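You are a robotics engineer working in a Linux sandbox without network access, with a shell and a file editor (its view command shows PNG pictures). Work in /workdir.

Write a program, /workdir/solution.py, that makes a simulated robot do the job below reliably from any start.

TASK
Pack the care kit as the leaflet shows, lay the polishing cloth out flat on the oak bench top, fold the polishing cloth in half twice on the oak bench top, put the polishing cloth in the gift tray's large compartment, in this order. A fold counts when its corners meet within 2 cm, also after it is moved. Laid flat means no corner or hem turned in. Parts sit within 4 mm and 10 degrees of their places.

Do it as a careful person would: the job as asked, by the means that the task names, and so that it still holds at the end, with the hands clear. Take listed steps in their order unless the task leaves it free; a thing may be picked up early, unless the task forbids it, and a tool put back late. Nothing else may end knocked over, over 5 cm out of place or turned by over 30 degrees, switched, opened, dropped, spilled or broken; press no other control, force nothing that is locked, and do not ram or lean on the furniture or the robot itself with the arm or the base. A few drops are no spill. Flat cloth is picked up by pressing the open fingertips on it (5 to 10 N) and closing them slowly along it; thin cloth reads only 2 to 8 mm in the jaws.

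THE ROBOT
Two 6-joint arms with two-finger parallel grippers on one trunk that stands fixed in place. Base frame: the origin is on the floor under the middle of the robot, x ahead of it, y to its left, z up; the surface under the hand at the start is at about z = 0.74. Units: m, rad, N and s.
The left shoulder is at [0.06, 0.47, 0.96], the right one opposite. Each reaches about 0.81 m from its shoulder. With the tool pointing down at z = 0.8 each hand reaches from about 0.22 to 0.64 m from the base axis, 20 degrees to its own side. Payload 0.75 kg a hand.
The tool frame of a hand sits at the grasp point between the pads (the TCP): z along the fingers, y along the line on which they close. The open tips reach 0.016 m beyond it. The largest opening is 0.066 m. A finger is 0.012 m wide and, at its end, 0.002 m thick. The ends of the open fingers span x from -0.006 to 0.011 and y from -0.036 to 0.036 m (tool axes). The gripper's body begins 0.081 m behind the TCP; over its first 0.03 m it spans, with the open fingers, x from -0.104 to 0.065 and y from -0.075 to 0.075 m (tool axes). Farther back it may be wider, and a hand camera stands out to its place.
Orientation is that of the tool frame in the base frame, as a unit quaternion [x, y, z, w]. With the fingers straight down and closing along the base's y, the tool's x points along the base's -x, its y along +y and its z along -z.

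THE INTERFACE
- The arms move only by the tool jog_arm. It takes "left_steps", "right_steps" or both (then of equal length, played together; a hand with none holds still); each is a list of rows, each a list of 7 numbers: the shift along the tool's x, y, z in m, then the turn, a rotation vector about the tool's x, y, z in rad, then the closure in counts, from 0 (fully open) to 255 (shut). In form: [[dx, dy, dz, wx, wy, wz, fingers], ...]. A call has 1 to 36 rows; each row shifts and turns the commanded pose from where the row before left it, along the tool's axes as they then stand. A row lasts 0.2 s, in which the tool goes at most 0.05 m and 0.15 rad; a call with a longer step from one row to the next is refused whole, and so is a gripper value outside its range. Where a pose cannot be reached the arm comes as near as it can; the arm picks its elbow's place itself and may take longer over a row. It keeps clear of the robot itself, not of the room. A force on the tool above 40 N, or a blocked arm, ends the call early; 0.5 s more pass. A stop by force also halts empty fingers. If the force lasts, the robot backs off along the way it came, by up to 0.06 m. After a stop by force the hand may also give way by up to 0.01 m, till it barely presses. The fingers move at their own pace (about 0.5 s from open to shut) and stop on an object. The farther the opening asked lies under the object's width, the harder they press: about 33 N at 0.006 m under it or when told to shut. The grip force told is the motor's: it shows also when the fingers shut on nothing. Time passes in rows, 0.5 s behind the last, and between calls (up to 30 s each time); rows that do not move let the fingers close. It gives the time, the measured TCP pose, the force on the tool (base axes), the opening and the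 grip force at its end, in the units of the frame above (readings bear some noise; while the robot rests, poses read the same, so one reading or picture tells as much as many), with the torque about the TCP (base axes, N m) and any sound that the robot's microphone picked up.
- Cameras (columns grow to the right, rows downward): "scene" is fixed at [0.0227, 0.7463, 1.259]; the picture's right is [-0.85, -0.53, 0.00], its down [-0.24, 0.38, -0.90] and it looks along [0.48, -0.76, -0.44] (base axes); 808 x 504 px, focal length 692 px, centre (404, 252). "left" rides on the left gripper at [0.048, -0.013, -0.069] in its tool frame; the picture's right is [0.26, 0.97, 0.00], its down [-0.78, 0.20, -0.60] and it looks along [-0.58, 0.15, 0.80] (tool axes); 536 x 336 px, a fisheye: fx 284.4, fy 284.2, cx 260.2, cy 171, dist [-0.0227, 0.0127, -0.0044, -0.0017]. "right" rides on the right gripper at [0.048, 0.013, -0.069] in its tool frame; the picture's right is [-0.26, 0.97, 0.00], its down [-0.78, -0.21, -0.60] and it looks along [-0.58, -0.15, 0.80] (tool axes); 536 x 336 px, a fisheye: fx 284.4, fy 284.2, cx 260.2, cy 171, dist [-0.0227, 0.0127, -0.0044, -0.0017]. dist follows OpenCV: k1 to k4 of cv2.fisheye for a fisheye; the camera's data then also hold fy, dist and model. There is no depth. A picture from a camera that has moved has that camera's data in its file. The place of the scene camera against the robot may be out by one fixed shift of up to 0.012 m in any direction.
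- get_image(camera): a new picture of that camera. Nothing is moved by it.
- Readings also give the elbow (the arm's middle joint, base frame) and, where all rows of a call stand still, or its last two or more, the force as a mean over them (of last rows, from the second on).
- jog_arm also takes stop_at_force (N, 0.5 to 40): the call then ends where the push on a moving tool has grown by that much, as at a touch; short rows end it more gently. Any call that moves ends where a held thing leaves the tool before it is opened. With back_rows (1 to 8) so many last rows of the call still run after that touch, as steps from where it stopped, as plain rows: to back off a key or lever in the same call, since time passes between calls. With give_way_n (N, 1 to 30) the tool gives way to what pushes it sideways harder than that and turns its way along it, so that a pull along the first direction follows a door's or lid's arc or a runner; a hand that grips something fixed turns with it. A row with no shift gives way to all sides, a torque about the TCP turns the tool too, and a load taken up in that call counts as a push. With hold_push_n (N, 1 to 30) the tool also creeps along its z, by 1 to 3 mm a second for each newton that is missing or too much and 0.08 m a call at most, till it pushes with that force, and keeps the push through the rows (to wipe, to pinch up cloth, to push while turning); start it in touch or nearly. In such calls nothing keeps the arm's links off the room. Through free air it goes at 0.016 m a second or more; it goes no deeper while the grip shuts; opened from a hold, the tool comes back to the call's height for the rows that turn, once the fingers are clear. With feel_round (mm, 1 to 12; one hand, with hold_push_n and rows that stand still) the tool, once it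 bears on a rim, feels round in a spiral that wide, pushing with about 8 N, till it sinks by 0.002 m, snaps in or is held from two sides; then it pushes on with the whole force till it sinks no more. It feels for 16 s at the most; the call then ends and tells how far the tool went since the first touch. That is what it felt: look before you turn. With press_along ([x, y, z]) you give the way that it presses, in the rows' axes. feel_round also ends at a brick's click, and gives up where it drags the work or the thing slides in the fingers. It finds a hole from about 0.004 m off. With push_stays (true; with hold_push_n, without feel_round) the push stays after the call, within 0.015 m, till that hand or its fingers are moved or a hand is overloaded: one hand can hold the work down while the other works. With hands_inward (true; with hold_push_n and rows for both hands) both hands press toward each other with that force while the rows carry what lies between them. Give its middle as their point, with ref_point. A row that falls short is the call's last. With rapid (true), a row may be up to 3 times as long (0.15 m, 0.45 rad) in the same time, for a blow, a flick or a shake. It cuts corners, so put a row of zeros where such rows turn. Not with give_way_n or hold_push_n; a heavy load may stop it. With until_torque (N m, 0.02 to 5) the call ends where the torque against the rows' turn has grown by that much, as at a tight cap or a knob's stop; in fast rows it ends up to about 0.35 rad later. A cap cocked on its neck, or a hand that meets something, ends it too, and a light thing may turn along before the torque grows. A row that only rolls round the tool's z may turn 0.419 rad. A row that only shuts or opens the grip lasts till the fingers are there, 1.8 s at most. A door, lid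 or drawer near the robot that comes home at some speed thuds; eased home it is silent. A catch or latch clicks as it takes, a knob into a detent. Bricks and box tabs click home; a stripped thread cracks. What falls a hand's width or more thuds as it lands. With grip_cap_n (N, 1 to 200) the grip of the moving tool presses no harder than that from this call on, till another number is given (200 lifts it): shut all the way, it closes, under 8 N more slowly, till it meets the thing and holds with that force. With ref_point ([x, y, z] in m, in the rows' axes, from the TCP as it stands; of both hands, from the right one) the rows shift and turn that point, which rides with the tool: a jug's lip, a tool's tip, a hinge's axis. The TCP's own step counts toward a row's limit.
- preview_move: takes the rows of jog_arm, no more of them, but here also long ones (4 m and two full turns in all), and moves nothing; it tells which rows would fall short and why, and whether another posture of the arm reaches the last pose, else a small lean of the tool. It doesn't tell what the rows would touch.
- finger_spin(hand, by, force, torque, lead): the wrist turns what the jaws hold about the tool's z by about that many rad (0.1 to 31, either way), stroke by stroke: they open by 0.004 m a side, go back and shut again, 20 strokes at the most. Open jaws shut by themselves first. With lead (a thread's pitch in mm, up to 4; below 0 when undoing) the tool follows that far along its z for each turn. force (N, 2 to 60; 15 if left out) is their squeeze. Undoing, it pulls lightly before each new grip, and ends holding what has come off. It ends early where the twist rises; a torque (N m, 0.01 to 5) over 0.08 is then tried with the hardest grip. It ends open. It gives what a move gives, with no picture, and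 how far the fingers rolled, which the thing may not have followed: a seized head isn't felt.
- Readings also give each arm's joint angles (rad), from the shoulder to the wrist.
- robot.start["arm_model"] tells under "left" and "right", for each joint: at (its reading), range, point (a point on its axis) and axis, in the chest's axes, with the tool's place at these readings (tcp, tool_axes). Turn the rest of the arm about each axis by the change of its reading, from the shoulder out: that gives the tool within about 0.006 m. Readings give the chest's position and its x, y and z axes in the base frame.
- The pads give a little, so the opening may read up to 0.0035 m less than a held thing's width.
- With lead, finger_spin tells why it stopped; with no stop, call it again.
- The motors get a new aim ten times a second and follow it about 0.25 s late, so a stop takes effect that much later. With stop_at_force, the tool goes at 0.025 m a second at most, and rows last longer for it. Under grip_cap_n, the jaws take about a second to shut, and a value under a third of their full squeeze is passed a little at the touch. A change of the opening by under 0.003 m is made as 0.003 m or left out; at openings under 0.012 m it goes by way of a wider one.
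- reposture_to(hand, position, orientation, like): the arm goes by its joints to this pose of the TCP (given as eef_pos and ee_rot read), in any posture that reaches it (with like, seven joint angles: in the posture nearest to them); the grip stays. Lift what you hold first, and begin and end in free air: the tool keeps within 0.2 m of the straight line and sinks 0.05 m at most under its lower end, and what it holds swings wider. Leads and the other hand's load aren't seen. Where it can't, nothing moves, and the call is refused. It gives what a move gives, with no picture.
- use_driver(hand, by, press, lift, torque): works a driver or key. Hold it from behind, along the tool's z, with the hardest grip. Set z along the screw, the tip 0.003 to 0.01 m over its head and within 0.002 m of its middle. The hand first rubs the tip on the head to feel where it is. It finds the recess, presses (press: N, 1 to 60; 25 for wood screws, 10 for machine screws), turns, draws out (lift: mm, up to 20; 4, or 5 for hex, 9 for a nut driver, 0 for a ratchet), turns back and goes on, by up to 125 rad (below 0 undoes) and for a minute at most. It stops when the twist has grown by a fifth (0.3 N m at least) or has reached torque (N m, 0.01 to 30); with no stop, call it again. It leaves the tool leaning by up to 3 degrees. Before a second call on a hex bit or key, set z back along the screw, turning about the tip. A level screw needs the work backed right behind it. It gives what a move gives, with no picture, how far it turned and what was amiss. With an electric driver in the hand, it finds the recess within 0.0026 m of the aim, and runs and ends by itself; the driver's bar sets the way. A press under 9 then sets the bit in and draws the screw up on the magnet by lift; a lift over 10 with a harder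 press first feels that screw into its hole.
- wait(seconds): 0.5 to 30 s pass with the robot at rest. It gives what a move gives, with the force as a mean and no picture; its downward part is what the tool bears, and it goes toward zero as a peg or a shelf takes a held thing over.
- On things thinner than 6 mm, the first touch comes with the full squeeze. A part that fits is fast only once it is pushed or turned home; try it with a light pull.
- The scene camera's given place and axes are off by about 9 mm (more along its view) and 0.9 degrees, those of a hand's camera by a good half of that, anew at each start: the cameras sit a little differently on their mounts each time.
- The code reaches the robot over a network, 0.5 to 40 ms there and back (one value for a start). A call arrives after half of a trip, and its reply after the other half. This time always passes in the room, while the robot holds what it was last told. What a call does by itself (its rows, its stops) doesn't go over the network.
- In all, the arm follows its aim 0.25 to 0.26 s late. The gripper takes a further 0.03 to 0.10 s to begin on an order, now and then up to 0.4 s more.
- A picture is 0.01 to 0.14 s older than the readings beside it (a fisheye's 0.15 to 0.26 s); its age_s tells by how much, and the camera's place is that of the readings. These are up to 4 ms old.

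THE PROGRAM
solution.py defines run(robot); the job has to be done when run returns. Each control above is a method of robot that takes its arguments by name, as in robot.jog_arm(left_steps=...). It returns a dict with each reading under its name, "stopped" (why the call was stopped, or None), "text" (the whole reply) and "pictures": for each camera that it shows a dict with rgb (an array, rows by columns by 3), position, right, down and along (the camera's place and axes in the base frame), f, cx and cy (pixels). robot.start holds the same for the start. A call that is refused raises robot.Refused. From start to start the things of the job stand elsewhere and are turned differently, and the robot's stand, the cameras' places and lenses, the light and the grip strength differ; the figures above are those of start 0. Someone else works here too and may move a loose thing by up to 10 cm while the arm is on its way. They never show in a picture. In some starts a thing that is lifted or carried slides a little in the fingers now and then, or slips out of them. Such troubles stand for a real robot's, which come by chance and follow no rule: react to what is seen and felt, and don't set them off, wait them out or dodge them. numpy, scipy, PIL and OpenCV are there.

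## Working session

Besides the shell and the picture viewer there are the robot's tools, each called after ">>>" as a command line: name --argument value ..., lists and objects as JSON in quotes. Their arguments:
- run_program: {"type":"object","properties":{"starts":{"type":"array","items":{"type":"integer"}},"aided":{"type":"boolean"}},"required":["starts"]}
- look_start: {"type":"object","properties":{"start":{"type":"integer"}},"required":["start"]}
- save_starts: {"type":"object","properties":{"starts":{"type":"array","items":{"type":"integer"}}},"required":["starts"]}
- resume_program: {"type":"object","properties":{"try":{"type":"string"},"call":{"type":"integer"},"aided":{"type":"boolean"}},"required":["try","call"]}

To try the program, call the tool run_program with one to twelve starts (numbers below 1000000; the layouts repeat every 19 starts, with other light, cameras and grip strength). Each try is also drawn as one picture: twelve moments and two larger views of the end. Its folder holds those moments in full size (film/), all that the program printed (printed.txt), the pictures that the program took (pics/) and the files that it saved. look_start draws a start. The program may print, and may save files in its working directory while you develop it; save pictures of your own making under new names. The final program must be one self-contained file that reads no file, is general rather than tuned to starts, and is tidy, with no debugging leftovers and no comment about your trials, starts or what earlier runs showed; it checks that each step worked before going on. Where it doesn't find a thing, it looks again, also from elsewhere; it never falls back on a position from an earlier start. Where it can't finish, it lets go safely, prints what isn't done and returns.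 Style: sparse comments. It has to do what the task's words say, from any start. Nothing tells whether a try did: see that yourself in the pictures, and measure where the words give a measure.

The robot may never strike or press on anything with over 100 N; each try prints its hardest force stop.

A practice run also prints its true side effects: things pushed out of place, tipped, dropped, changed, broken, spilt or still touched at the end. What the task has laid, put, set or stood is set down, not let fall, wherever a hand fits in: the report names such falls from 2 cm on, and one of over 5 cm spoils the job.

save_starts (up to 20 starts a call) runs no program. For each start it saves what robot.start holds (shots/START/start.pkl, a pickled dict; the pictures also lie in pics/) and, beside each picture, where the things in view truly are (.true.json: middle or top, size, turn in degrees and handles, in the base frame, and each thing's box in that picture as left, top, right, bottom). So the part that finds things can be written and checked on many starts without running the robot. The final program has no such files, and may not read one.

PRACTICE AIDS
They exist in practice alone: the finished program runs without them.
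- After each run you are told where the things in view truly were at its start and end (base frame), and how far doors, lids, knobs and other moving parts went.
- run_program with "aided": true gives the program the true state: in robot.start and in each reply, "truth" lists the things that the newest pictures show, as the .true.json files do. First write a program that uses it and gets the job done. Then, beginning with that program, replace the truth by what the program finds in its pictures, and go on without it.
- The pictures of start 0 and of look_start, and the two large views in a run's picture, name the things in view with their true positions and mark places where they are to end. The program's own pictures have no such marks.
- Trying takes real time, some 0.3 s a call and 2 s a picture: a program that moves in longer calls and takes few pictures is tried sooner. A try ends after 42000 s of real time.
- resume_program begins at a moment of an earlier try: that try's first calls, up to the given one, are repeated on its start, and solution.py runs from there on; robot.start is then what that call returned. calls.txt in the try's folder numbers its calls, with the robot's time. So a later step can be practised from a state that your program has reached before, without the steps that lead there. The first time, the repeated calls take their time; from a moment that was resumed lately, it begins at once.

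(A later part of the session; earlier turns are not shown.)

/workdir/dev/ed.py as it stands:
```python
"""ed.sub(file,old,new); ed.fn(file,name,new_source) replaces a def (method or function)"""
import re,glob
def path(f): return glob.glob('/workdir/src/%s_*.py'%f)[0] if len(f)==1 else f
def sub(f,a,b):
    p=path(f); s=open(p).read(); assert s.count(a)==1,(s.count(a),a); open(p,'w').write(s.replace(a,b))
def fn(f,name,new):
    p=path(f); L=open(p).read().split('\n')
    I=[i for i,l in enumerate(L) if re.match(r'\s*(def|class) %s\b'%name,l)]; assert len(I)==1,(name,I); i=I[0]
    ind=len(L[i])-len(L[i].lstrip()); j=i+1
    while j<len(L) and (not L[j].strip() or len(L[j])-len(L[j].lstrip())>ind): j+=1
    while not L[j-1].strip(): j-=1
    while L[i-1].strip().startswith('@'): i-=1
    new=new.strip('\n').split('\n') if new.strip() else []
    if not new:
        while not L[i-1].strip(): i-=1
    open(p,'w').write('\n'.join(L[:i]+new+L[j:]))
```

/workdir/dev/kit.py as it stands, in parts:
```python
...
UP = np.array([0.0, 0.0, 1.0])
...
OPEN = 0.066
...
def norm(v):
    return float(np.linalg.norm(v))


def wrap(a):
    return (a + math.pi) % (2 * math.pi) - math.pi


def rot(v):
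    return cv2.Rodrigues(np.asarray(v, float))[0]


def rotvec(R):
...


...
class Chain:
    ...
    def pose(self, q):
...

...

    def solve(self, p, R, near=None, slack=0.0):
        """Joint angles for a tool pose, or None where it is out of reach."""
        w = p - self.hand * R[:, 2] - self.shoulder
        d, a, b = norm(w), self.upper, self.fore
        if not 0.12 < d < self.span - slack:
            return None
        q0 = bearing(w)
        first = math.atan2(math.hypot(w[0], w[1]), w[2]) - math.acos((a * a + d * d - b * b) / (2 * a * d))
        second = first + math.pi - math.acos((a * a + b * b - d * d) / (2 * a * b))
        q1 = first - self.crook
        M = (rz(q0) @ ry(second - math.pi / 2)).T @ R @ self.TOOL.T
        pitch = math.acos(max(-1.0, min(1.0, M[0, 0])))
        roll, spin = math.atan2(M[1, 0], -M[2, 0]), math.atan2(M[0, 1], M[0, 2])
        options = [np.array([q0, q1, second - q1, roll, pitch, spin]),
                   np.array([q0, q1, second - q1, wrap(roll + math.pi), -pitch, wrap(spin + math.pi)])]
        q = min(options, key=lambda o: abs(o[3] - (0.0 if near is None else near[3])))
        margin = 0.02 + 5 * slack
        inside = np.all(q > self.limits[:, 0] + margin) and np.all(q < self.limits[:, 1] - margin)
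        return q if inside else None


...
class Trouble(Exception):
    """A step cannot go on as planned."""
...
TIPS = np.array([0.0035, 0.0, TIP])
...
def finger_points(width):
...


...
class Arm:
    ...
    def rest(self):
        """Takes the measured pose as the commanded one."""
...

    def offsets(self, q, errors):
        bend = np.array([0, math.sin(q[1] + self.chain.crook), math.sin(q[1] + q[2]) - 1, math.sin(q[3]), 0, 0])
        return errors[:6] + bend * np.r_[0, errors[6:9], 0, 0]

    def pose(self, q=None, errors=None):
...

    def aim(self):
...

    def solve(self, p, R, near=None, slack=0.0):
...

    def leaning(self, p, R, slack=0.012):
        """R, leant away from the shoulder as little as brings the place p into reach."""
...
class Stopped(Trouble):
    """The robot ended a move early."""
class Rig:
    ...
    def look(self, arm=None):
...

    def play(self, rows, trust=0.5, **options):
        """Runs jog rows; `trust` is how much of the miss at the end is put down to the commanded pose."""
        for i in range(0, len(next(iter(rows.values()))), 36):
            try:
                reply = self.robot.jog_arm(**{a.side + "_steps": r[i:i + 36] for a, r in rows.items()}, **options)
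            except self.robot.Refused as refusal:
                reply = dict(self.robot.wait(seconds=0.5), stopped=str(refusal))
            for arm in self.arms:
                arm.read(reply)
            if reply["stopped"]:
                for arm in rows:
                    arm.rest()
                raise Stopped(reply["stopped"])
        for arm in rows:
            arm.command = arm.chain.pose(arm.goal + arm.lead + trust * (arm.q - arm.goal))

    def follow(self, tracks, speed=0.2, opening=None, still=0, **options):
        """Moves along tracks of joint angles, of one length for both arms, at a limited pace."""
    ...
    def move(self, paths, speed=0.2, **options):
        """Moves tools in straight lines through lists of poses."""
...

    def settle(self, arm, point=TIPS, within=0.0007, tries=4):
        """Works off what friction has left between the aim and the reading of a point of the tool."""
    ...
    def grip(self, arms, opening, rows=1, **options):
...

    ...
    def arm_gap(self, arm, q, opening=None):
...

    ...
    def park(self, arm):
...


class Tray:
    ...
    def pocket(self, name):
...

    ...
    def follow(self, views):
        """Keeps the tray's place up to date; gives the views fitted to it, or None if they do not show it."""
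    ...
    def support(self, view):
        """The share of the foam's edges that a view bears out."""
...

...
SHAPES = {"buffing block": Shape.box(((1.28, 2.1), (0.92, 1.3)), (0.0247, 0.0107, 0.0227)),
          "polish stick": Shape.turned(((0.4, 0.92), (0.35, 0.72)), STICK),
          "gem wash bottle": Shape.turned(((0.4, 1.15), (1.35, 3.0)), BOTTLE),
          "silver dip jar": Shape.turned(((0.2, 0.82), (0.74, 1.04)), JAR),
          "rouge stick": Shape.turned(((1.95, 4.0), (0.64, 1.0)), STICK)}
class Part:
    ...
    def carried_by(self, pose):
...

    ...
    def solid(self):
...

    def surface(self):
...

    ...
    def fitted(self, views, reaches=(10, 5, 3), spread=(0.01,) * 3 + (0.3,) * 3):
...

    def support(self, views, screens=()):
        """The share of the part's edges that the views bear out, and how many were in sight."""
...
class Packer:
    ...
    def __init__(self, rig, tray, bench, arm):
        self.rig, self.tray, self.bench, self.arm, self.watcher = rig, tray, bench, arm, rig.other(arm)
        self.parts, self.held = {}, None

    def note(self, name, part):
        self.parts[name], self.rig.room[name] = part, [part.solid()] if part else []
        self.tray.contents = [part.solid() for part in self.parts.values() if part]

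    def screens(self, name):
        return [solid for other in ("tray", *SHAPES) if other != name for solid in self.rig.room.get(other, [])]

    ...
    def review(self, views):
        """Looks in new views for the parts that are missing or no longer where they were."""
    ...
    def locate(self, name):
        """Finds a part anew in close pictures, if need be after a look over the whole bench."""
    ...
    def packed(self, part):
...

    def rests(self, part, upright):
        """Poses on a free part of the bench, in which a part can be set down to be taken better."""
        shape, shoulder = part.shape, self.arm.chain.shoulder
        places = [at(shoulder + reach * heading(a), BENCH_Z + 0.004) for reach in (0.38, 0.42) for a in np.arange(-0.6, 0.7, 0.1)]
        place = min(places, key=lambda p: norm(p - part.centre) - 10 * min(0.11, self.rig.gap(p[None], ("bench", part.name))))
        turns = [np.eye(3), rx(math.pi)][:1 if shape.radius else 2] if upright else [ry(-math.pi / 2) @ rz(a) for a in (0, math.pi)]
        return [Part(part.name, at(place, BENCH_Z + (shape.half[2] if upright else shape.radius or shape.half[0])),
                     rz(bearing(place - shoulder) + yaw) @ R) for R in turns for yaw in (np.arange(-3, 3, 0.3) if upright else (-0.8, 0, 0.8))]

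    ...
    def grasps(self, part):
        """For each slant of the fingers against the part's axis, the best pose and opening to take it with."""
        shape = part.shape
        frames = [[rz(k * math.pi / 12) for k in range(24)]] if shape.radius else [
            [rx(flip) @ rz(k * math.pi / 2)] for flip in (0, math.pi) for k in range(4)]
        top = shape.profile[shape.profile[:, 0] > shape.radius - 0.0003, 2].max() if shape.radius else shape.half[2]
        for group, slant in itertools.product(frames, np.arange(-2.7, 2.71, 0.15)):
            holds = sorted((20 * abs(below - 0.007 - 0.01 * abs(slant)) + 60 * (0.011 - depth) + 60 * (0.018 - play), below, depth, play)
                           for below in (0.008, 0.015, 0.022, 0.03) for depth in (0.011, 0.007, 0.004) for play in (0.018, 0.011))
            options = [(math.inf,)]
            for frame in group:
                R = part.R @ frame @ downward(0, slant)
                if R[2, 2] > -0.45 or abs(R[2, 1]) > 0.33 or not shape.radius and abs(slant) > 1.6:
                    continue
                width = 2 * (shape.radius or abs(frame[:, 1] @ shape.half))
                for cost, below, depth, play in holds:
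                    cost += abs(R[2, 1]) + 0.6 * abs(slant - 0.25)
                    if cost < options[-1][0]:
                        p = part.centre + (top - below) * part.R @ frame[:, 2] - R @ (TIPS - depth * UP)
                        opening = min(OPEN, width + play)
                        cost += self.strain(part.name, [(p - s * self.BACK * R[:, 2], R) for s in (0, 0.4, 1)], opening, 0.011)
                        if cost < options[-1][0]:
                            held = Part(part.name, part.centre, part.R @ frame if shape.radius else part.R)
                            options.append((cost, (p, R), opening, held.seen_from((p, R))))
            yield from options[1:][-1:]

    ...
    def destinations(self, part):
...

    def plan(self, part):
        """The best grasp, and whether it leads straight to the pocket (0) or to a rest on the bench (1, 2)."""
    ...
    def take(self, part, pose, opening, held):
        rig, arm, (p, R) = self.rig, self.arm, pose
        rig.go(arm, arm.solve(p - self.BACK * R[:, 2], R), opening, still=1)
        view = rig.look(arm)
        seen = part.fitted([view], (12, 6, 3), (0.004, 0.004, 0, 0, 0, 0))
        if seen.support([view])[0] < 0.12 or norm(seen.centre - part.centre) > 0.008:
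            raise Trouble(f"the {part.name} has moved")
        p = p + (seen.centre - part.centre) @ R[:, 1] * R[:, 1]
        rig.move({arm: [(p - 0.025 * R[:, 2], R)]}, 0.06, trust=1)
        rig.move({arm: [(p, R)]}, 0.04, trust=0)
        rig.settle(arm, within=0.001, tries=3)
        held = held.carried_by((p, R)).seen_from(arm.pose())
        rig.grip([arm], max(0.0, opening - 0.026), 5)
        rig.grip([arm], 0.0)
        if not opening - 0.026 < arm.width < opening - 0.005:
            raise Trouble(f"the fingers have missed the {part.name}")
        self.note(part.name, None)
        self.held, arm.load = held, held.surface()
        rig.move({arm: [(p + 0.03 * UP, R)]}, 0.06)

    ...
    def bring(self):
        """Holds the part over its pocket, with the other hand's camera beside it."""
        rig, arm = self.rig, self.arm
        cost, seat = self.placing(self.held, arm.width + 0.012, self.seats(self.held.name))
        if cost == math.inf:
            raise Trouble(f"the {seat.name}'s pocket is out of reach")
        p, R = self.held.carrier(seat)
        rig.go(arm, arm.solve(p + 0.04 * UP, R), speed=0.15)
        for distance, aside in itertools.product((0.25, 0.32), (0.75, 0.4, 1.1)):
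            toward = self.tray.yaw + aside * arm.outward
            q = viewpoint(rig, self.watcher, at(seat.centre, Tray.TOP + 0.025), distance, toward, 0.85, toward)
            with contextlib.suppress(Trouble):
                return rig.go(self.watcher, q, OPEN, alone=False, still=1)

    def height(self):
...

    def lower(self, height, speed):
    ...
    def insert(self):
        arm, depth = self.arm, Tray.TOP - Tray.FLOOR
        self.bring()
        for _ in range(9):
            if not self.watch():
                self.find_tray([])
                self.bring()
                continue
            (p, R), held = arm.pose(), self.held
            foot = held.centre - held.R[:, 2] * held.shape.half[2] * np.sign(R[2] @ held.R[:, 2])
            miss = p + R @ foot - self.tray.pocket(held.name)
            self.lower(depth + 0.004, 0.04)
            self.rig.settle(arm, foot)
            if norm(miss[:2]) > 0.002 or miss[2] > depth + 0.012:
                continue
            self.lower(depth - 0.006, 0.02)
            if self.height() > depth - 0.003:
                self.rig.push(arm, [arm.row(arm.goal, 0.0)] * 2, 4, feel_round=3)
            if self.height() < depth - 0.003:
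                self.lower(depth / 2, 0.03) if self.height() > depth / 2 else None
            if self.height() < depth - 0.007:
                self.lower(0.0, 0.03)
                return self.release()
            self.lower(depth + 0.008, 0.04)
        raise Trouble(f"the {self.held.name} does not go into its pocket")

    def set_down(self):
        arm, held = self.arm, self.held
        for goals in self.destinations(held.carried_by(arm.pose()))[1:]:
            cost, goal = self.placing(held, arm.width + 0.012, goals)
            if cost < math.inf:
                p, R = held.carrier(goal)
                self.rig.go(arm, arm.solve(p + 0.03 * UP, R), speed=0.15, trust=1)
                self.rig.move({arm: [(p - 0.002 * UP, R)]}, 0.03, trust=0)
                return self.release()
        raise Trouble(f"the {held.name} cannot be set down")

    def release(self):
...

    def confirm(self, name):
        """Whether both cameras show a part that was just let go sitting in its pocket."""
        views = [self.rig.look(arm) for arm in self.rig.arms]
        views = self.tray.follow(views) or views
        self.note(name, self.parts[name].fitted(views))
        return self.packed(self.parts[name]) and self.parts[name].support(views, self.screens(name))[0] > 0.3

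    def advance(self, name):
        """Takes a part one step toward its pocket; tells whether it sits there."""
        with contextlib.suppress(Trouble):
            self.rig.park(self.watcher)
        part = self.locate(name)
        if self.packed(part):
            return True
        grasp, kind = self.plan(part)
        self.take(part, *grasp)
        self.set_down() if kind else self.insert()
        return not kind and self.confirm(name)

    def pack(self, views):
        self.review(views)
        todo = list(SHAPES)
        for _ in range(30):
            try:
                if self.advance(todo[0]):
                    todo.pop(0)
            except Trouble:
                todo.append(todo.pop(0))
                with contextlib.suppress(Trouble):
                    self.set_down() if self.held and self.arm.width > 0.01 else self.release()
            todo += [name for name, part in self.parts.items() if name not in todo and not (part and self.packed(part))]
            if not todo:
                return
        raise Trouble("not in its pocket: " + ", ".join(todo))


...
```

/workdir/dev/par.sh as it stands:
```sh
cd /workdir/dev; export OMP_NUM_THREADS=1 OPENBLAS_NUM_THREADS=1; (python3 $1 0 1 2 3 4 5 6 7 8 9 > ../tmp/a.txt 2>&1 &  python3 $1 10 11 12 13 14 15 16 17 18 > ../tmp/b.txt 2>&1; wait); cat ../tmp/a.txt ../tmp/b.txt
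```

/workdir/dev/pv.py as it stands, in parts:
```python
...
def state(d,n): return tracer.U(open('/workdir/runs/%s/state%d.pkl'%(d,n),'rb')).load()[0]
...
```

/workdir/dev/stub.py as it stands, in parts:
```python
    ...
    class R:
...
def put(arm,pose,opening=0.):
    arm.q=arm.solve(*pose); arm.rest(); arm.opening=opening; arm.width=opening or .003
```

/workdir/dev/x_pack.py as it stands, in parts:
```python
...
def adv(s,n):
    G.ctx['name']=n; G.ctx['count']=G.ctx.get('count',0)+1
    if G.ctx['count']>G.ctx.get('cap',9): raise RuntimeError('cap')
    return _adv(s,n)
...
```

```bash
cd /workdir && grep -v "  at " runs/048_start2/log.txt | cut -c1-170 | tail -50; cat dev/pv.py dev/p6.py
```

```text
 164  196      miss [ 5.7 25.1 31.7] rot [-1.1 -0.9 -0. ] dheld [-0.2 -0.2  0.4] 0.3 dtray [0. 0. 0.]
 169  200   insert@104 RAISED Trouble('the gem wash bottle does not go into its pocket')
 169  200  advance@91 RAISED Trouble('the gem wash bottle does not go into its pocket')
 170  201     stopped stopped in row 4 (left hand): the force on the tool passed its limit at 40 N (the readings are from 
 170  201  set_down@169 RAISED Stopped('stopped in row 4 (left hand): the force on the tool passed its limit at 40 N (the readings are from a
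 177  212   locate@171 silver dip jar [405, 239, 35] t0.3 w65.9/65.9 T[404, 240, 32] t0
 177  212     plan kind 0 lean 9 slant 9 held [6, 0, 21]
 186  226   take@177   w42.9/65.9 T[404, 239, 62] t0
 188  232    bring@186   w42.9/65.9 T[516, 131, 56] t2
 190  232      miss [-3.   2.3 35.2] rot [ 0.4  0.7 -0. ] dheld [0. 0. 0.] 0.0 dtray [0. 0. 0.]
 194  238    find_tray@190   w42.9/65.9 T[516, 131, 56] t2
 196  242    bring@194   w42.9/65.9 T[518, 130, 57] t2
 198  242      miss [-3.6  3.7 28.4] rot [1.4 3.7 0. ] dheld [3.  0.5 6.8] 3.2 dtray [0. 0. 0.]
 205  246      miss [-0.   1.3 24.8] rot [ 0.2 -0.   0. ] dheld [ 0.4 -0.2  0.1] 0.2 dtray [0. 0. 0.]
 215  256    release@213   w55.0/65.9 T[521, 127, 29] t0
 215  256   insert@186   w55.0/65.9 T[521, 127, 29] t0
 217  256   confirm@215 silver dip jar True w55.0/65.9 T[521, 127, 29] t0
 217  256  advance@170 silver dip jar True w55.0/65.9 T[521, 127, 29] t0
 224  267   locate@218 rouge stick [508, 263, 43] t0.9 w65.9/65.9 T[507, 265, 40] t0
 224  267     plan kind 1 lean 9 slant 9 held [7, 0, 28]
 232  279   take@224   w18.3/65.9 T[506, 265, 68] t0
 236  286    release@234   w30.0/65.9 T[478, 430, 32] t0
 236  286   set_down@232   w30.0/65.9 T[478, 430, 32] t0
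 236  286  advance@217 rouge stick False w30.0/65.9 T[478, 430, 32] t0
 242  293   locate@236 rouge stick [479, 428, 35] t0.5 w65.9/65.9 T[478, 430, 32] t0
 242  293     plan kind 1 lean 9 slant 9 held [7, 0, 28]
 249  306   take@242   w18.3/65.9 T[478, 430, 62] t0
 253  312    release@251   w30.4/65.9 T[477, 430, 32] t0
 253  312   set_down@249   w30.4/65.9 T[477, 430, 32] t0
 253  312  advance@236 rouge stick False w30.4/65.9 T[477, 430, 32] t0
 259  320   locate@253 rouge stick [478, 428, 35] t0.8 w65.5/65.9 T[477, 430, 32] t0
 259  320     plan kind 1 lean 9 slant 9 held [7, 0, 28]
 269  335   take@259   w18.7/65.9 T[479, 429, 62] t1
 273  341    release@271   w30.0/65.9 T[474, 429, 32] t0
 273  341   set_down@269   w30.0/65.9 T[474, 429, 32] t0
 273  341  advance@253 rouge stick False w30.0/65.9 T[474, 429, 32] t0
 279  348   locate@273 rouge stick [476, 427, 34] t0.5 w65.9/65.9 T[474, 429, 32] t0
 279  348     plan kind 1 lean 9 slant 9 held [7, 0, 28]
 286  360   take@279   w18.3/65.9 T[474, 429, 62] t0
 290  366    release@288   w30.0/65.9 T[477, 429, 32] t0
 290  366   set_down@286   w30.0/65.9 T[477, 429, 32] t0
 290  366  advance@273 rouge stick False w30.0/65.9 T[477, 429, 32] t0
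 296  373   locate@290 rouge stick [478, 428, 35] t0.5 w65.9/65.9 T[477, 429, 32] t0
 296  373     plan kind 1 lean 9 slant 9 held [7, 0, 28]
 305  388   take@296   w18.7/65.9 T[478, 428, 63] t2
 309  393    release@307   w28.5/65.9 T[480, 429, 32] t0
 309  393   set_down@305   w28.5/65.9 T[480, 429, 32] t0
 309  393  advance@290 rouge stick False w28.5/65.9 T[480, 429, 32] t0
 309  393  advance@309 RAISED RuntimeError('cap')
 309  393  EXC RuntimeError('cap') [('run', 38), ('pack', 1483), ('adv', 10)]
"""pv.load_run(d) -> views by call number with the run's calibration"""
from off import *
import tracer,os
def load_run(d):
    st=sorted(int(f[5:-4]) for f in os.listdir('/workdir/runs/'+d) if f.startswith('state'))
    ctx,off,T=tracer.U(open('/workdir/runs/%s/state%d.pkl'%(d,st[0]),'rb')).load()
    L,arms,V=replay('/workdir/runs/'+d); rig=ctx['f'].rig
    for a in rig.arms: arms[a.side].errors=a.errors
    for v in V: v.update()
    return ctx,{v.n:v for v in V},L,off
def state(d,n): return tracer.U(open('/workdir/runs/%s/state%d.pkl'%(d,n),'rb')).load()[0]
def dots(im,uv,c):
    for u in uv: cv2.circle(im,tuple(np.round(u).astype(int).tolist()),1,c,-1)
from stub import *
def setup(k):
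    rig,tray,bench,basket=make(k); P=pickle.load(open('/workdir/tmp/parts%d.pkl'%k,'rb'))
    pk=Packer(rig,tray,bench,rig.left)
    for n in SHAPES: pk.note(n,Part(n,*(P[n,1] or P[n,0])))
    for a in rig.arms: rig.park(a)
    return rig,pk
if __name__=='__main__':
  for k in map(int,sys.argv[1:]):
    rig,pk=setup(k); arm=pk.arm; s='%2d'%k; t0=time.process_time()
    for n in SHAPES:
        s+=' |'+n[:3]
        try:
          for it in range(3):
            part=pk.parts[n]; ((p,R),op,held),kind=pk.plan(part)
            goals=pk.destinations(part)[kind]; c,goal=pk.placing(held,op-.006,goals); p2,R2=held.carrier(goal)
            s+=' k%d s%d g%d/%d'%(kind,math.degrees(math.atan2(-held.R[0,2],-held.R[2,2])) if part.shape.radius else math.degrees(math.atan(held.R[0,2]/held.R[2,2])),1000*rig.hand_gap((p,R),op,(n,),('bench','board')),1000*rig.hand_gap((p2,R2),op-.006,(n,),('bench','board')))
            rig.go(arm,arm.solve(p-.05*R[:,2],R),op); rig.move({arm:[(p,R),(p+.03*UP,R)]}); pk.note(n,None); arm.load=held.surface()
            rig.go(arm,arm.solve(p2+.04*UP,R2))
            if kind==0:
                rig.go(pk.watcher,viewpoint(rig,pk.watcher,at(goal.centre,Tray.TOP+.015),.26,.75,.95,.75),OPEN,alone=False); d=at(goal.centre,Tray.TOP+.015)-pk.watcher.camera(pk.watcher.q)[0]
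                if abs(bearing(d)-.75)>.1: s+=' W%.2f'%bearing(d)
            rig.move({arm:[(p2,R2),(p2-.05*R2[:,2],R2)]}); arm.load=np.zeros((0,3)); pk.note(n,goal)
            if kind==0: rig.park(pk.watcher); break
        except Trouble as e: s+=' '+str(e)
    print(s,'%.0fs'%(time.process_time()-t0),flush=True)
```

```bash
cd /workdir/dev && cat > /tmp/a.py <<'E'
from pv import *
c=state('048_start2',253); pk=c['pk']
for n,p in pk.parts.items(): print(n,p and (p.centre.round(3),p.R[:,2].round(2)))
print(pk.tray.place,pk.tray.pocket('rouge stick'))
E
PYTHONPATH=. python3 /tmp/a.py
```

```text
Traceback (most recent call last):
  File "/tmp/a.py", line 1, in <module>
    from pv import *
  File "/workdir/dev/pv.py", line 2, in <module>
    from off import *
  File "/workdir/dev/off.py", line 2, in <module>
    from kit import *
  File "/workdir/dev/kit.py", line 8, in <module>
    import cv2
ModuleNotFoundError: No module named 'cv2'
```

```bash
cd /workdir/dev && cp /tmp/a.py a.py && python3 a.py
```

```text
buffing block (array([0.52 , 0.031, 0.77 ]), array([-0.01,  0.01,  1.  ]))
polish stick (array([0.353, 0.349, 0.752]), array([-0.01,  1.  ,  0.02]))
gem wash bottle (array([0.519, 0.142, 0.781]), array([-0.01,  0.85,  0.53]))
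silver dip jar (array([0.521, 0.127, 0.77 ]), array([-0.  ,  0.01,  1.  ]))
rouge stick (array([0.479, 0.429, 0.774]), array([-0.01, -0.  ,  1.  ]))
[0.4315 0.0829 0.0048] [0.5201 0.1738 0.7455]
```

```bash
cd /workdir && cat > /tmp/e.py <<'E'
import sys; sys.path.insert(0,'/workdir/dev')
from ed import *
sub('a','''        roll, spin = math.atan2(M[1, 0], -M[2, 0]), math.atan2(M[0, 1], M[0, 2])
        options = [np.array([q0, q1, second - q1, roll, pitch, spin]),
                   np.array([q0, q1, second - q1, wrap(roll + math.pi), -pitch, wrap(spin + math.pi)])]
        q = min(options, key=lambda o: abs(o[3] - (0.0 if near is None else near[3])))
        margin = 0.02 + 5 * slack
        inside = np.all(q > self.limits[:, 0] + margin) and np.all(q < self.limits[:, 1] - margin)
        return q if inside else None''','''        q = np.array([q0, q1, second - q1, math.atan2(M[1, 0], -M[2, 0]), pitch, math.atan2(M[0, 1], M[0, 2])])
        margin = 0.02 + 5 * slack
        inside = np.all(q > self.limits[:, 0] + margin) and np.all(q < self.limits[:, 1] - margin)
        return q if inside and pitch > 0.1 else None''')
sub('a','def solve(self, p, R, near=None, slack=0.0):\n        """Joint angles for a tool pose, or None where it is out of reach."""','def solve(self, p, R, slack=0.0):\n        """Joint angles for a tool pose, or None where it is out of reach or needs a straight wrist."""')
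E
python3 /tmp/e.py; grep -n "solve(" src/*.py | cut -c1-190
```

```text
src/a_geom.py:142:    def solve(self, p, R, slack=0.0):
src/b_view.py:155:        x = np.linalg.solve(weighted @ J + np.eye(6), weighted @ r)
src/c_arm.py:58:        self.q = q + J.T @ np.linalg.solve(J @ J.T + 0.01 * np.eye(3), miss)
src/c_arm.py:77:    def solve(self, p, R, near=None, slack=0.0):
src/c_arm.py:78:        q = self.chain.solve(p, R, near, slack)
src/c_arm.py:86:            if self.chain.solve(p, leant, None, slack) is not None:
src/c_arm.py:97:                before, q = q, self.solve(p0 + t * (p - p0), R0 @ rot(turn * t), q)
src/d_rig.py:117:            lifted = arm.solve(p, arm.leaning(p, R), q)
src/d_rig.py:151:        q = arm.solve(arm.chain.shoulder + [0.27, -0.05 * arm.outward, 0.07], downward(0))
src/f_survey.py:20:            q = arm.solve(arm.facing(target, distance, R, ray), R, None, 0.005)
src/f_survey.py:45:                tracks[arm] = [arm.solve(np.array([ahead, aside * arm.outward, 1.27]) + arm.chain.hand * R[:, 2], R)]
src/i_packer.py:92:        joints = [self.arm.solve(*pose, None, 0.012) for pose in poses]
src/i_packer.py:153:        rig.go(arm, arm.solve(p - self.BACK * R[:, 2], R), opening, still=1)
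src/i_packer.py:192:        rig.go(arm, arm.solve(p + 0.04 * UP, R), speed=0.15)
src/i_packer.py:238:                self.rig.go(arm, arm.solve(p + 0.03 * UP, R), speed=0.15, trust=1)
src/l_folder.py:16:            joints = [arm.solve(*pose, None, 0.008) for pose in poses]
src/l_folder.py:27:        self.rig.go(arm, arm.solve(*tip_pose(place, floor + 0.065, R)), opening, alone=alone, still=1)
src/l_folder.py:35:        rows = [arm.row(q, opening) for pose, opening in steps for q in [arm.solve(*pose, arm.goal)] if q is not None]
src/l_folder.py:134:            self.rig.go(arm, arm.solve(p - 0.06 * R[:, 2], R), 0.03)
src/l_folder.py:195:        arm, rig, joints = self.helper, self.rig, [self.main.solve(*pose) for pose in poses]
src/l_folder.py:233:        self.rig.follow({arm: [arm.solve(*self.over(arm, start, 0.4, R))]}, 0.15, still=3)
```

```bash
cd /workdir && cat > /tmp/e.py <<'E'
import sys; sys.path.insert(0,'/workdir/dev')
from ed import *
sub('c','''    def solve(self, p, R, near=None, slack=0.0):
        q = self.chain.solve(p, R, near, slack)''','''    def solve(self, p, R, slack=0.0):
        q = self.chain.solve(p, R, slack)''')
sub('c','solve(p, leant, None, slack)','solve(p, leant, slack)')
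sub('c','R0 @ rot(turn * t), q)','R0 @ rot(turn * t))')
sub('d','arm.leaning(p, R), q)','arm.leaning(p, R))')
sub('f','''R, ray), R, None, 0.005)
            if q is not None and abs(q[3]) < 1.4:''','''R, ray), R, 0.005)
            if q is not None and abs(q[3]) < 1.4 and q[4] > 0.25:''')
sub('i','solve(*pose, None, 0.012)','solve(*pose, 0.012)')
sub('l','solve(*pose, None, 0.008)','solve(*pose, 0.008)')
sub('l','arm.solve(*pose, arm.goal)','arm.solve(*pose)')
sub('d','''            if reply["stopped"]:
                for arm in rows:
                    arm.rest()
                raise Stopped(reply["stopped"])
''','''            astray = i + 36 >= count and trust and any(arm.astray() for arm in rows)
            if reply["stopped"] or astray:
                for arm in rows:
                    arm.rest()
                raise Stopped(reply["stopped"] or "an arm has not got to its goal")
''')
sub('d','''        for i in range(0, len(next(iter(rows.values()))), 36):
''','''        count = len(next(iter(rows.values())))
        for i in range(0, count, 36):
''')
sub('c','''    def offsets(self''','''    def astray(self):
        (p, R), (wanted, facing) = self.pose(), self.aim()
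        return norm(p - wanted) > 0.03 or norm(rotvec(R.T @ facing)) > 0.2

    def offsets(self''')
sub('i','''        self.parts, self.held = {}, None
''','''        self.parts, self.done, self.held, self.source = {}, set(), None, None
''')
sub('i','''        self.tray.contents = [part.solid() for part in self.parts.values() if part]
''','''        self.tray.contents = [part.solid() for part in self.parts.values() if part]
        self.done.discard(name)
''')
sub('i','np.arange(-0.6, 0.7, 0.1)]','np.arange(-0.6, 0.4, 0.1)]')
sub('i','''        for group, slant in itertools''','''        floor = part.surface()[:, 2].min() + 0.0025
        for group, slant in itertools''')
sub('i','''                    if cost < options[-1][0]:
                        p = part.centre + (top - below) * part.R @ frame[:, 2] - R @ (TIPS - depth * UP)
                        opening = min(OPEN, width + play)
''','''                    p = part.centre + (top - below) * part.R @ frame[:, 2] - R @ (TIPS - depth * UP)
                    opening = min(OPEN, width + play)
                    if cost < options[-1][0] and p[2] + (finger_points(round(opening, 3)) @ R[2]).min() > floor:
''')
sub('i','''        rig.move({arm: [(p - 0.025 * R[:, 2], R)]}, 0.06, trust=1)
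        rig.move({arm: [(p, R)]}, 0.04, trust=0)
        rig.settle(arm, within=0.001, tries=3)
''','''        rig.move({arm: [(p - 0.028 * R[:, 2], R)]}, 0.06, trust=1)
        rig.move({arm: [(p - 0.008 * R[:, 2], R)]}, 0.04, trust=0)
        rig.settle(arm, within=0.001, tries=2)
        rig.move({arm: [(p, R)]}, 0.04, trust=0)
''')
sub('i','''        self.held, arm.load = held, held.surface()
''','''        self.held, self.source, arm.load = held, held.carried_by(arm.pose()), held.surface()
''')
sub('i','''        if not opening - 0.026 < arm.width < opening - 0.005:
''','''        if not opening - 0.026 < arm.width < opening - 0.005:
            rig.grip([arm], opening, 3)
''')
sub('i','''            if self.height() < depth - 0.003:
                self.lower(depth / 2, 0.03) if self.height() > depth / 2 else None
''','''            if depth / 2 < self.height() < depth - 0.003:
                self.lower(depth / 2, 0.03)
''')
sub('i','''        for goals in self.destinations(held.carried_by(arm.pose()))[1:]:
''','''        for goals in (*self.destinations(held.carried_by(arm.pose()))[1:], [self.source]):
''')
fn('i','confirm','''
    def confirm(self, name):
        """Checks with both cameras that a part that was just let go sits in its pocket."""
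        views = [self.rig.look(arm) for arm in self.rig.arms]
        views = self.tray.follow(views) or views
        self.note(name, self.parts[name].fitted(views))
        if self.packed(self.parts[name]) and self.parts[name].support(views, self.screens(name))[0] > 0.3:
            self.done.add(name)

    def free_hand(self):
        """After a mishap, sets down what the hand still holds and backs it away."""
        if self.held and self.arm.width > 0.01:
            self.set_down()
        elif self.held or self.rig.arm_gap(self.arm, self.arm.q) < 0.01:
            self.release()
''')
fn('i','advance','''
    def advance(self, name):
        """Takes a part one step toward its pocket."""
        with contextlib.suppress(Trouble):
            self.rig.park(self.watcher)
        self.free_hand()
        part = self.locate(name)
        if self.packed(part):
            return self.done.add(name)
        grasp, detour = self.plan(part)
        self.take(part, *grasp)
        if detour:
            return self.set_down()
        self.insert()
        self.confirm(name)
''')
fn('i','pack','''
    def pack(self, views):
        self.review(views)
        for _, name, _ in itertools.product(range(4), SHAPES, range(3)):
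            if name not in self.done:
                with contextlib.suppress(Trouble):
                    self.advance(name)
        if len(self.done) < len(SHAPES):
            raise Trouble("not in its pocket: " + ", ".join(name for name in SHAPES if name not in self.done))
''')
E
python3 /tmp/e.py && python3 build.py && sh dev/par.sh p6.py 2>&1 | cut -c1-200; cat dev/acts.sh; cat build.py
```

```text
 0 |buf k0 s25 g25/4 a pose is out of reach |pol k0 s34 g12/15 |gem k2 s111 g9/40 k0 s51 g23/3 |sil k0 s8 g30/7 |rou k0 s8 g60/6 11s
 1 |buf k0 s34 g12/10 a pose is out of reach |pol k0 s34 g39/15 a pose is out of reach |gem k0 s17 g13/9 |sil k0 s17 g32/7 |rou k0 s8 g58/6 11s
 2 |buf k0 s51 g22/6 a pose is out of reach |pol k0 s51 g32/21 |gem k0 s17 g19/9 |sil k0 s8 g20/7 |rou k0 s8 g57/6 8s
 3 |buf k0 s42 g5/3 |pol k0 s34 g13/13 |gem k0 s17 g23/7 |sil k0 s8 g67/7 |rou k0 s8 g61/6 9s
 4 |buf k0 s25 g11/4 |pol k0 s-42 g19/10 |gem k2 s103 g49/62 k0 s51 g28/3 |sil k0 s8 g41/7 |rou k0 s8 g76/6 9s
 5 |buf k0 s25 g11/4 a pose is out of reach |pol k0 s51 g29/21 |gem k0 s17 g81/9 |sil k0 s8 g41/7 |rou k0 s8 g45/6 9s
 6 |buf k0 s17 g54/4 |pol k0 s17 g11/14 |gem k2 s94 g31/29 k0 s51 g28/10 |sil k0 s8 g19/7 |rou k0 s8 g102/6 12s
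 7 |buf k0 s34 g15/5 a pose is out of reach |pol k0 s34 g12/26 |gem k0 s17 g33/9 |sil k0 s8 g42/7 |rou k0 s17 g21/7 9s
 8 |buf k0 s51 g26/6 a pose is out of reach |pol k0 s34 g11/15 |gem k0 s17 g14/9 |sil k0 s8 g48/7 |rou k2 s137 g14/18 k0 s51 g28/16 11s
 9 |buf k1 s51 g20/13 k0 s25 g44/4 |pol k2 s77 g39/57 k0 s51 g28/9 |gem k0 s17 g23/7 |sil k0 s17 g50/7 |rou k0 s8 g82/6 9s
10 |buf k0 s-34 g17/5 a pose is out of reach |pol k0 s34 g12/26 |gem k2 s103 g44/54 k0 s51 g25/3 |sil k0 s8 g21/7 |rou k0 s51 g29/16 9s
11 |buf k0 s25 g42/4 a pose is out of reach |pol k0 s34 g10/22 |gem k0 s17 g20/9 |sil k0 s8 g14/7 |rou k0 s8 g87/6 14s
12 |buf k0 s34 g13/5 a pose is out of reach |pol k0 s34 g47/15 |gem k2 s111 g38/42 k0 s51 g21/3 |sil k0 s8 g30/7 |rou k0 s8 g10/8 10s
13 |buf k0 s-34 g12/5 a pose is out of reach |pol k0 s51 g18/21 |gem k0 s17 g48/9 |sil k0 s8 g17/7 |rou k0 s68 g72/9 7s
14 |buf k0 s17 g28/4 |pol k0 s17 g39/11 |gem k2 s85 g22/58 k0 s51 g14/3 |sil k0 s8 g13/7 |rou k0 s8 g21/6 10s
15 |buf k1 s60 g8/23 k0 s-51 g16/6 a pose is out of reach |pol k0 s34 g11/15 |gem k0 s17 g66/9 |sil k0 s17 g46/7 |rou k0 s8 g45/6 12s
16 |buf k0 s42 g35/5 a pose is out of reach |pol k2 s77 g32/52 k0 s60 g21/13 a pose is out of reach |gem k0 s17 g51/9 |sil k0 s8 g58/7 |rou k0 s51 g29/16 6s
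17 |buf k0 s34 g10/5 a pose is out of reach |pol k0 s34 g12/28 |gem k0 s17 g34/9 |sil k0 s8 g36/7 |rou k0 s8 g47/6 13s
18 |buf k1 s34 g11/42 k0 s25 g65/4 |pol k0 s34 g32/7 |gem k0 s17 g24/7 |sil k0 s8 g29/7 |rou k0 s51 g29/16 12s
for d in /workdir/runs/$1; do echo -n "${d##*start}: "; sed -e 's/ w[0-9.]*\/[0-9.]* \[\[.*\]\]//' -e 's/ c\[.*short \([0-9]*\).*)/ sh\1/' -e 's/^ *[0-9]* *[0-9]* *//' -e 's/share//; s/RAISED/!/; s/stopped in row.*hand)://; s/; the commanded.*//' $d/log.txt | grep -v "^open_out@[0-9]* *[0-9.]*$" | cut -c1-${2:-70} | tr '\n' ';' | tr -s ' '; echo; done
import glob
src=''.join(open(f).read() for f in sorted(glob.glob('/workdir/src/[a-z]_*.py')))
open('/workdir/dev/kit.py','w').write(src)
```

```bash
cd /workdir && cat > /tmp/e.py <<'E'
import sys; sys.path.insert(0,'/workdir/dev')
from ed import *
sub('i','distance, toward, 0.85, toward)','distance, toward, 0.85, toward, (-0.6, 0, 0.8))')
sub('/workdir/dev/p6.py','.26,.75,.95,.75)','.25,.75,.85,.75,(-.6,0,.8))')
E
python3 /tmp/e.py && python3 build.py && sh dev/par.sh p6.py 2>&1 | grep -E "reach|room|way|W" | cut -c1-200; cp dev/x_pack.py solution.py; sed -i "s/get('cap',9)/get('cap',12)/" dev/x_pack.py solution.py
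```

```text
 2 |buf k0 s51 g22/6 a pose is out of reach |pol k0 s51 g32/21 |gem k0 s17 g19/9 |sil k0 s8 g20/7 |rou k0 s8 g57/6 8s
 8 |buf k0 s51 g26/6 a pose is out of reach |pol k0 s34 g11/15 |gem k0 s17 g14/9 |sil k0 s8 g48/7 |rou k2 s137 g14/18 k0 s51 g28/16 11s
15 |buf k1 s60 g8/23 k0 s-51 g16/6 a pose is out of reach |pol k0 s34 g11/15 |gem k0 s17 g66/9 |sil k0 s17 g46/7 |rou k0 s8 g45/6 12s
16 |buf k0 s42 g35/5 a pose is out of reach |pol k2 s77 g32/52 k0 s60 g21/13 a pose is out of reach |gem k0 s17 g51/9 |sil k0 s8 g58/7 |rou k0 s51 g29/16 6s
```

>>> run_program --starts '[19,21,27,32,34,35]' --aided true

```text
start 19: the program ran to its end; ended at 420 s after 281 calls; force stops 0; side effects: none; picture: runs/049_start19/film.png
truly, at the start (base frame, m): silver dip jar middle [0.445, 0.251, 0.772], turned 136.0 degrees; gem wash bottle middle [0.594, 0.18, 0.755], turned -173.0 degrees; rouge stick middle [0.316, 0.266, 0.78], turned 77.0 degrees; polish stick middle [0.387, 0.24, 0.78], turned 2.0 degrees; buffing block middle [0.367, 0.295, 0.771], turned 167.0 degrees; polishing cloth middle [0.572, -0.428, 0.759], its own corners [[0.676, -0.353, 0.781], [0.496, -0.334, 0.745], [0.464, -0.491, 0.745], [0.646, -0.5, 0.747]], 40% lying open; oak bench top top [0.645, 0.085, 0.74], turned -90.0 degrees; gift tray's large compartment top [0.396, 0.085, 0.745], turned -90.0 degrees; gift tray middle [0.43, 0.085, 0.753], turned -90.0 degrees; care goods board middle [0.44, 0.265, 0.744], turned -90.0 degrees
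truly, at the end (base frame, m): silver dip jar middle [0.522, 0.128, 0.769], turned 106.0 degrees; gem wash bottle middle [0.521, 0.078, 0.783], turned 100.0 degrees; rouge stick middle [0.522, 0.176, 0.777], turned 73.0 degrees; polish stick middle [0.518, -0.004, 0.777], turned -67.0 degrees; buffing block middle [0.518, 0.036, 0.768], turned -91.0 degrees; polishing cloth middle [0.572, -0.428, 0.759], its own corners [[0.676, -0.353, 0.781], [0.496, -0.334, 0.745], [0.464, -0.491, 0.745], [0.646, -0.5, 0.747]], 40% lying open; oak bench top top [0.645, 0.085, 0.74], turned -90.0 degrees; gift tray's large compartment top [0.396, 0.087, 0.745], turned -91.0 degrees; gift tray middle [0.431, 0.086, 0.753], turned -91.0 degrees; care goods board middle [0.44, 0.265, 0.744], turned -90.0 degrees; care kit leaflet middle [0.77, 0.198, 0.873], turned -87.0 degrees

start 21: the program ran to its end; ended at 530 s after 374 calls; force stops 0; side effects: none; picture: runs/049_start21/film.png
truly, at the start (base frame, m): silver dip jar middle [0.404, 0.24, 0.772], turned 163.0 degrees; gem wash bottle middle [0.562, 0.265, 0.786], turned -90.0 degrees; rouge stick middle [0.507, 0.265, 0.78], turned -90.0 degrees; polish stick middle [0.352, 0.351, 0.75], turned -180.0 degrees; buffing block middle [0.305, 0.242, 0.771], turned -4.0 degrees; polishing cloth middle [0.484, -0.341, 0.759], its own corners [[0.559, -0.238, 0.781], [0.382, -0.275, 0.745], [0.4, -0.434, 0.745], [0.576, -0.387, 0.747]], 41% lying open; oak bench top top [0.645, 0.085, 0.74], turned -90.0 degrees; gift tray's large compartment top [0.396, 0.085, 0.745], turned -90.0 degrees; gift tray middle [0.43, 0.085, 0.753], turned -90.0 degrees; care goods board middle [0.44, 0.265, 0.744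], turned -90.0 degrees; small basket middle [0.48, -0.34, 0.77], turned -84.0 degrees
truly, at the end (base frame, m): silver dip jar middle [0.511, 0.149, 0.769], turned 163.0 degrees; gem wash bottle middle [0.511, 0.097, 0.783], turned -115.0 degrees; rouge stick middle [0.512, 0.195, 0.777], turned -124.0 degrees; polish stick middle [0.514, 0.016, 0.777], turned 156.0 degrees; buffing block middle [0.513, 0.055, 0.768], turned 92.0 degrees; polishing cloth middle [0.484, -0.341, 0.759], its own corners [[0.559, -0.238, 0.781], [0.382, -0.275, 0.745], [0.4, -0.434, 0.745], [0.576, -0.387, 0.747]], 41% lying open; oak bench top top [0.645, 0.085, 0.74], turned -90.0 degrees; gift tray's large compartment top [0.389, 0.102, 0.745], turned -89.0 degrees; gift tray middle [0.424, 0.103, 0.753], turned -89.0 degrees; care goods board middle [0.44, 0.265, 0.744], turned -90.0 degrees; care kit leaflet middle [0.791, 0.133, 0.873], turned -92.0 degrees; small basket middle [0.48, -0.34, 0.77], turned -84.0 degrees

start 27: the program ran to its end; ended at 1501 s after 798 calls; force stops 0; side effects: care green is still touched; picture: runs/049_start27/film.png
truly, at the start (base frame, m): silver dip jar middle [0.456, 0.273, 0.772], turned -86.0 degrees; gem wash bottle middle [0.516, 0.283, 0.786], turned 179.0 degrees; rouge stick middle [0.637, 0.207, 0.75], turned -170.0 degrees; polish stick middle [0.403, 0.286, 0.78], turned 180.0 degrees; buffing block middle [0.294, 0.279, 0.769], turned -131.0 degrees; polishing cloth middle [0.634, -0.456, 0.759], its own corners [[0.699, -0.346, 0.781], [0.526, -0.401, 0.745], [0.559, -0.557, 0.745], [0.73, -0.493, 0.747]], 40% lying open; oak bench top top [0.645, 0.085, 0.74], turned -90.0 degrees; gift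 tray's large compartment top [0.395, 0.085, 0.745], turned -90.0 degrees; care goods board middle [0.453, 0.273, 0.744], turned -86.0 degrees; gift tray middle [0.43, 0.085, 0.753], turned -90.0 degrees
truly, at the end (base frame, m): silver dip jar middle [0.519, 0.126, 0.769], turned -123.0 degrees; gem wash bottle middle [0.518, 0.077, 0.783], turned 133.0 degrees; rouge stick middle [0.52, 0.173, 0.777], turned -131.0 degrees; polish stick middle [0.52, -0.004, 0.817], turned -81.0 degrees; buffing block middle [0.52, 0.031, 0.768], turned 90.0 degrees; polishing cloth middle [0.634, -0.456, 0.759], its own corners [[0.699, -0.346, 0.781], [0.526, -0.401, 0.745], [0.559, -0.557, 0.745], [0.73, -0.493, 0.747]], 40% lying open; oak bench top top [0.645, 0.085, 0.74], turned -90.0 degrees; gift tray's large compartment top [0.395, 0.083, 0.745], turned -90.0 degrees; gift tray middle [0.43, 0.083, 0.753], turned -90.0 degrees; care kit leaflet middle [0.79, 0.038, 0.873], turned -80.0 degrees; care goods board middle [0.453, 0.273, 0.744], turned -86.0 degrees; small basket middle [0.63, -0.456, 0.77], turned -78.0 degrees

start 32: the program ran to its end; ended at 1490 s after 882 calls; force stops 0; side effects: care green is still touched; picture: runs/049_start32/film.png
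truly, at the start (base frame, m): silver dip jar middle [0.489, 0.235, 0.772], turned 81.0 degrees; gem wash bottle middle [0.398, 0.267, 0.786], turned -148.0 degrees; rouge stick middle [0.336, 0.341, 0.75], turned 180.0 degrees; polish stick middle [0.285, 0.35, 0.75], turned 6.0 degrees; buffing block middle [0.326, 0.265, 0.771], turned -90.0 degrees; polishing cloth middle [0.705, -0.418, 0.759], its own corners [[0.786, -0.319, 0.781], [0.607, -0.347, 0.745], [0.616, -0.507, 0.745], [0.795, -0.469, 0.747]], 40% lying open; oak bench top top [0.645, 0.085, 0.74], turned -90.0 degrees; gift tray's large compartment top [0.396, 0.085, 0.745], turned -90.0 degrees; care goods board middle [0.44, 0.265, 0.744], turned -90.0 degrees; gift tray middle [0.43, 0.085, 0.753], turned -90.0 degrees; care kit leaflet middle [0.751, 0.112, 0.873], turned -101.0 degrees
truly, at the end (base frame, m): silver dip jar middle [0.519, 0.134, 0.769], turned 42.0 degrees; gem wash bottle middle [0.52, 0.081, 0.783], turned 138.0 degrees; rouge stick middle [0.52, 0.178, 0.777], turned -2.0 degrees; polish stick middle [0.517, 0.0, 0.81], turned 13.0 degrees; buffing block middle [0.519, 0.039, 0.768], turned 91.0 degrees; polishing cloth middle [0.705, -0.418, 0.759], its own corners [[0.786, -0.319, 0.781], [0.607, -0.347, 0.745], [0.616, -0.507, 0.745], [0.795, -0.469, 0.747]], 40% lying open; oak bench top top [0.645, 0.085, 0.74], turned -90.0 degrees; gift tray's large compartment top [0.396, 0.089, 0.745], turned -90.0 degrees; gift tray middle [0.43, 0.089, 0.753], turned -90.0 degrees; care kit leaflet middle [0.751, 0.112, 0.873], turned -101.0 degrees; care goods board middle [0.44, 0.265, 0.744], turned -90.0 degrees; small basket middle [0.702, -0.417, 0.77], turned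 -87.0 degrees

start 34: the program ran to its end; ended at 1286 s after 693 calls; force stops 0; side effects: care green is still touched; picture: runs/049_start34/film.png
truly, at the start (base frame, m): silver dip jar middle [0.51, 0.313, 0.769], turned 92.0 degrees; gem wash bottle middle [0.389, 0.298, 0.786], turned 175.0 degrees; rouge stick middle [0.513, 0.249, 0.78], turned 118.0 degrees; polish stick middle [0.433, 0.285, 0.78], turned -125.0 degrees; buffing block middle [0.267, 0.323, 0.751], turned -74.0 degrees; polishing cloth middle [0.49, -0.396, 0.759], its own corners [[0.601, -0.332, 0.781], [0.424, -0.294, 0.745], [0.375, -0.447, 0.745], [0.555, -0.475, 0.747]], 40% lying open; oak bench top top [0.645, 0.085, 0.74], turned -90.0 degrees; gift tray's large compartment top [0.395, 0.085, 0.745], turned -90.0 degrees; care goods board middle [0.443, 0.276, 0.744], turned -99.0 degrees; gift tray middle [0.43, 0.085, 0.753], turned -90.0 degrees; small basket middle [0.487, -0.394, 0.77], turned -108.0 degrees; care kit leaflet middle [0.792, 0.154, 0.873], turned -107.0 degrees
truly, at the end (base frame, m): silver dip jar middle [0.52, 0.128, 0.769], turned -40.0 degrees; gem wash bottle middle [0.521, 0.077, 0.783], turned -156.0 degrees; rouge stick middle [0.52, 0.174, 0.777], turned 104.0 degrees; polish stick middle [0.519, -0.007, 0.816], turned 11.0 degrees; buffing block middle [0.522, 0.033, 0.768], turned -89.0 degrees; polishing cloth middle [0.49, -0.396, 0.759], its own corners [[0.601, -0.332, 0.781], [0.424, -0.294, 0.745], [0.375, -0.447, 0.745], [0.555, -0.475, 0.747]], 40% lying open; oak bench top top [0.645, 0.085, 0.74], turned -90.0 degrees; gift tray's large compartment top [0.398, 0.081, 0.745], turned -89.0 degrees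; gift tray middle [0.433, 0.081, 0.753], turned -89.0 degrees; small basket middle [0.487, -0.394, 0.77], turned -108.0 degrees; care goods board middle [0.443, 0.276, 0.744], turned -99.0 degrees; care kit leaflet middle [0.792, 0.154, 0.873], turned -107.0 degrees

start 35: the program ran to its end; ended at 1387 s after 774 calls; force stops 0; side effects: care green is still touched; picture: runs/049_start35/film.png
truly, at the start (base frame, m): silver dip jar middle [0.446, 0.282, 0.772], turned -124.0 degrees; gem wash bottle middle [0.578, 0.291, 0.786], turned -110.0 degrees; rouge stick middle [0.343, 0.338, 0.75], turned 179.0 degrees; polish stick middle [0.526, 0.342, 0.75], turned 180.0 degrees; buffing block middle [0.306, 0.265, 0.771], turned 180.0 degrees; polishing cloth middle [0.532, -0.412, 0.759], its own corners [[0.575, -0.292, 0.781], [0.416, -0.378, 0.745], [0.477, -0.525, 0.745], [0.633, -0.431, 0.747]], 40% lying open; oak bench top top [0.645, 0.085, 0.74], turned -90.0 degrees; gift tray's large compartment top [0.396, 0.085, 0.745], turned -90.0 degrees; care goods board middle [0.444, 0.26, 0.744], turned -90.0 degrees; gift tray middle [0.43, 0.085, 0.753], turned -90.0 degrees; small basket middle [0.528, -0.413, 0.77], turned -67.0 degrees
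truly, at the end (base frame, m): silver dip jar middle [0.517, 0.134, 0.769], turned -157.0 degrees; gem wash bottle middle [0.518, 0.082, 0.783], turned -144.0 degrees; rouge stick middle [0.518, 0.18, 0.777], turned 53.0 degrees; polish stick middle [0.516, 0.001, 0.815], turned -144.0 degrees; buffing block middle [0.518, 0.04, 0.768], turned 91.0 degrees; polishing cloth middle [0.532, -0.412, 0.759], its own corners [[0.575, -0.292, 0.781], [0.416, -0.378, 0.745], [0.477, -0.525, 0.745], [0.633, -0.431, 0.747]], 40% lying open; oak bench top top [0.645, 0.085, 0.74], turned -90.0 degrees; gift tray's large compartment top [0.394, 0.087, 0.745], turned -89.0 degrees; gift tray middle [0.429, 0.088, 0.753], turned -89.0 degrees; care kit leaflet middle [0.76, -0.011, 0.873], turned -91.0 degrees; care goods board middle [0.444, 0.26, 0.744], turned -90.0 degrees; small basket middle [0.528, -0.413, 0.77], turned -67.0 degrees
```

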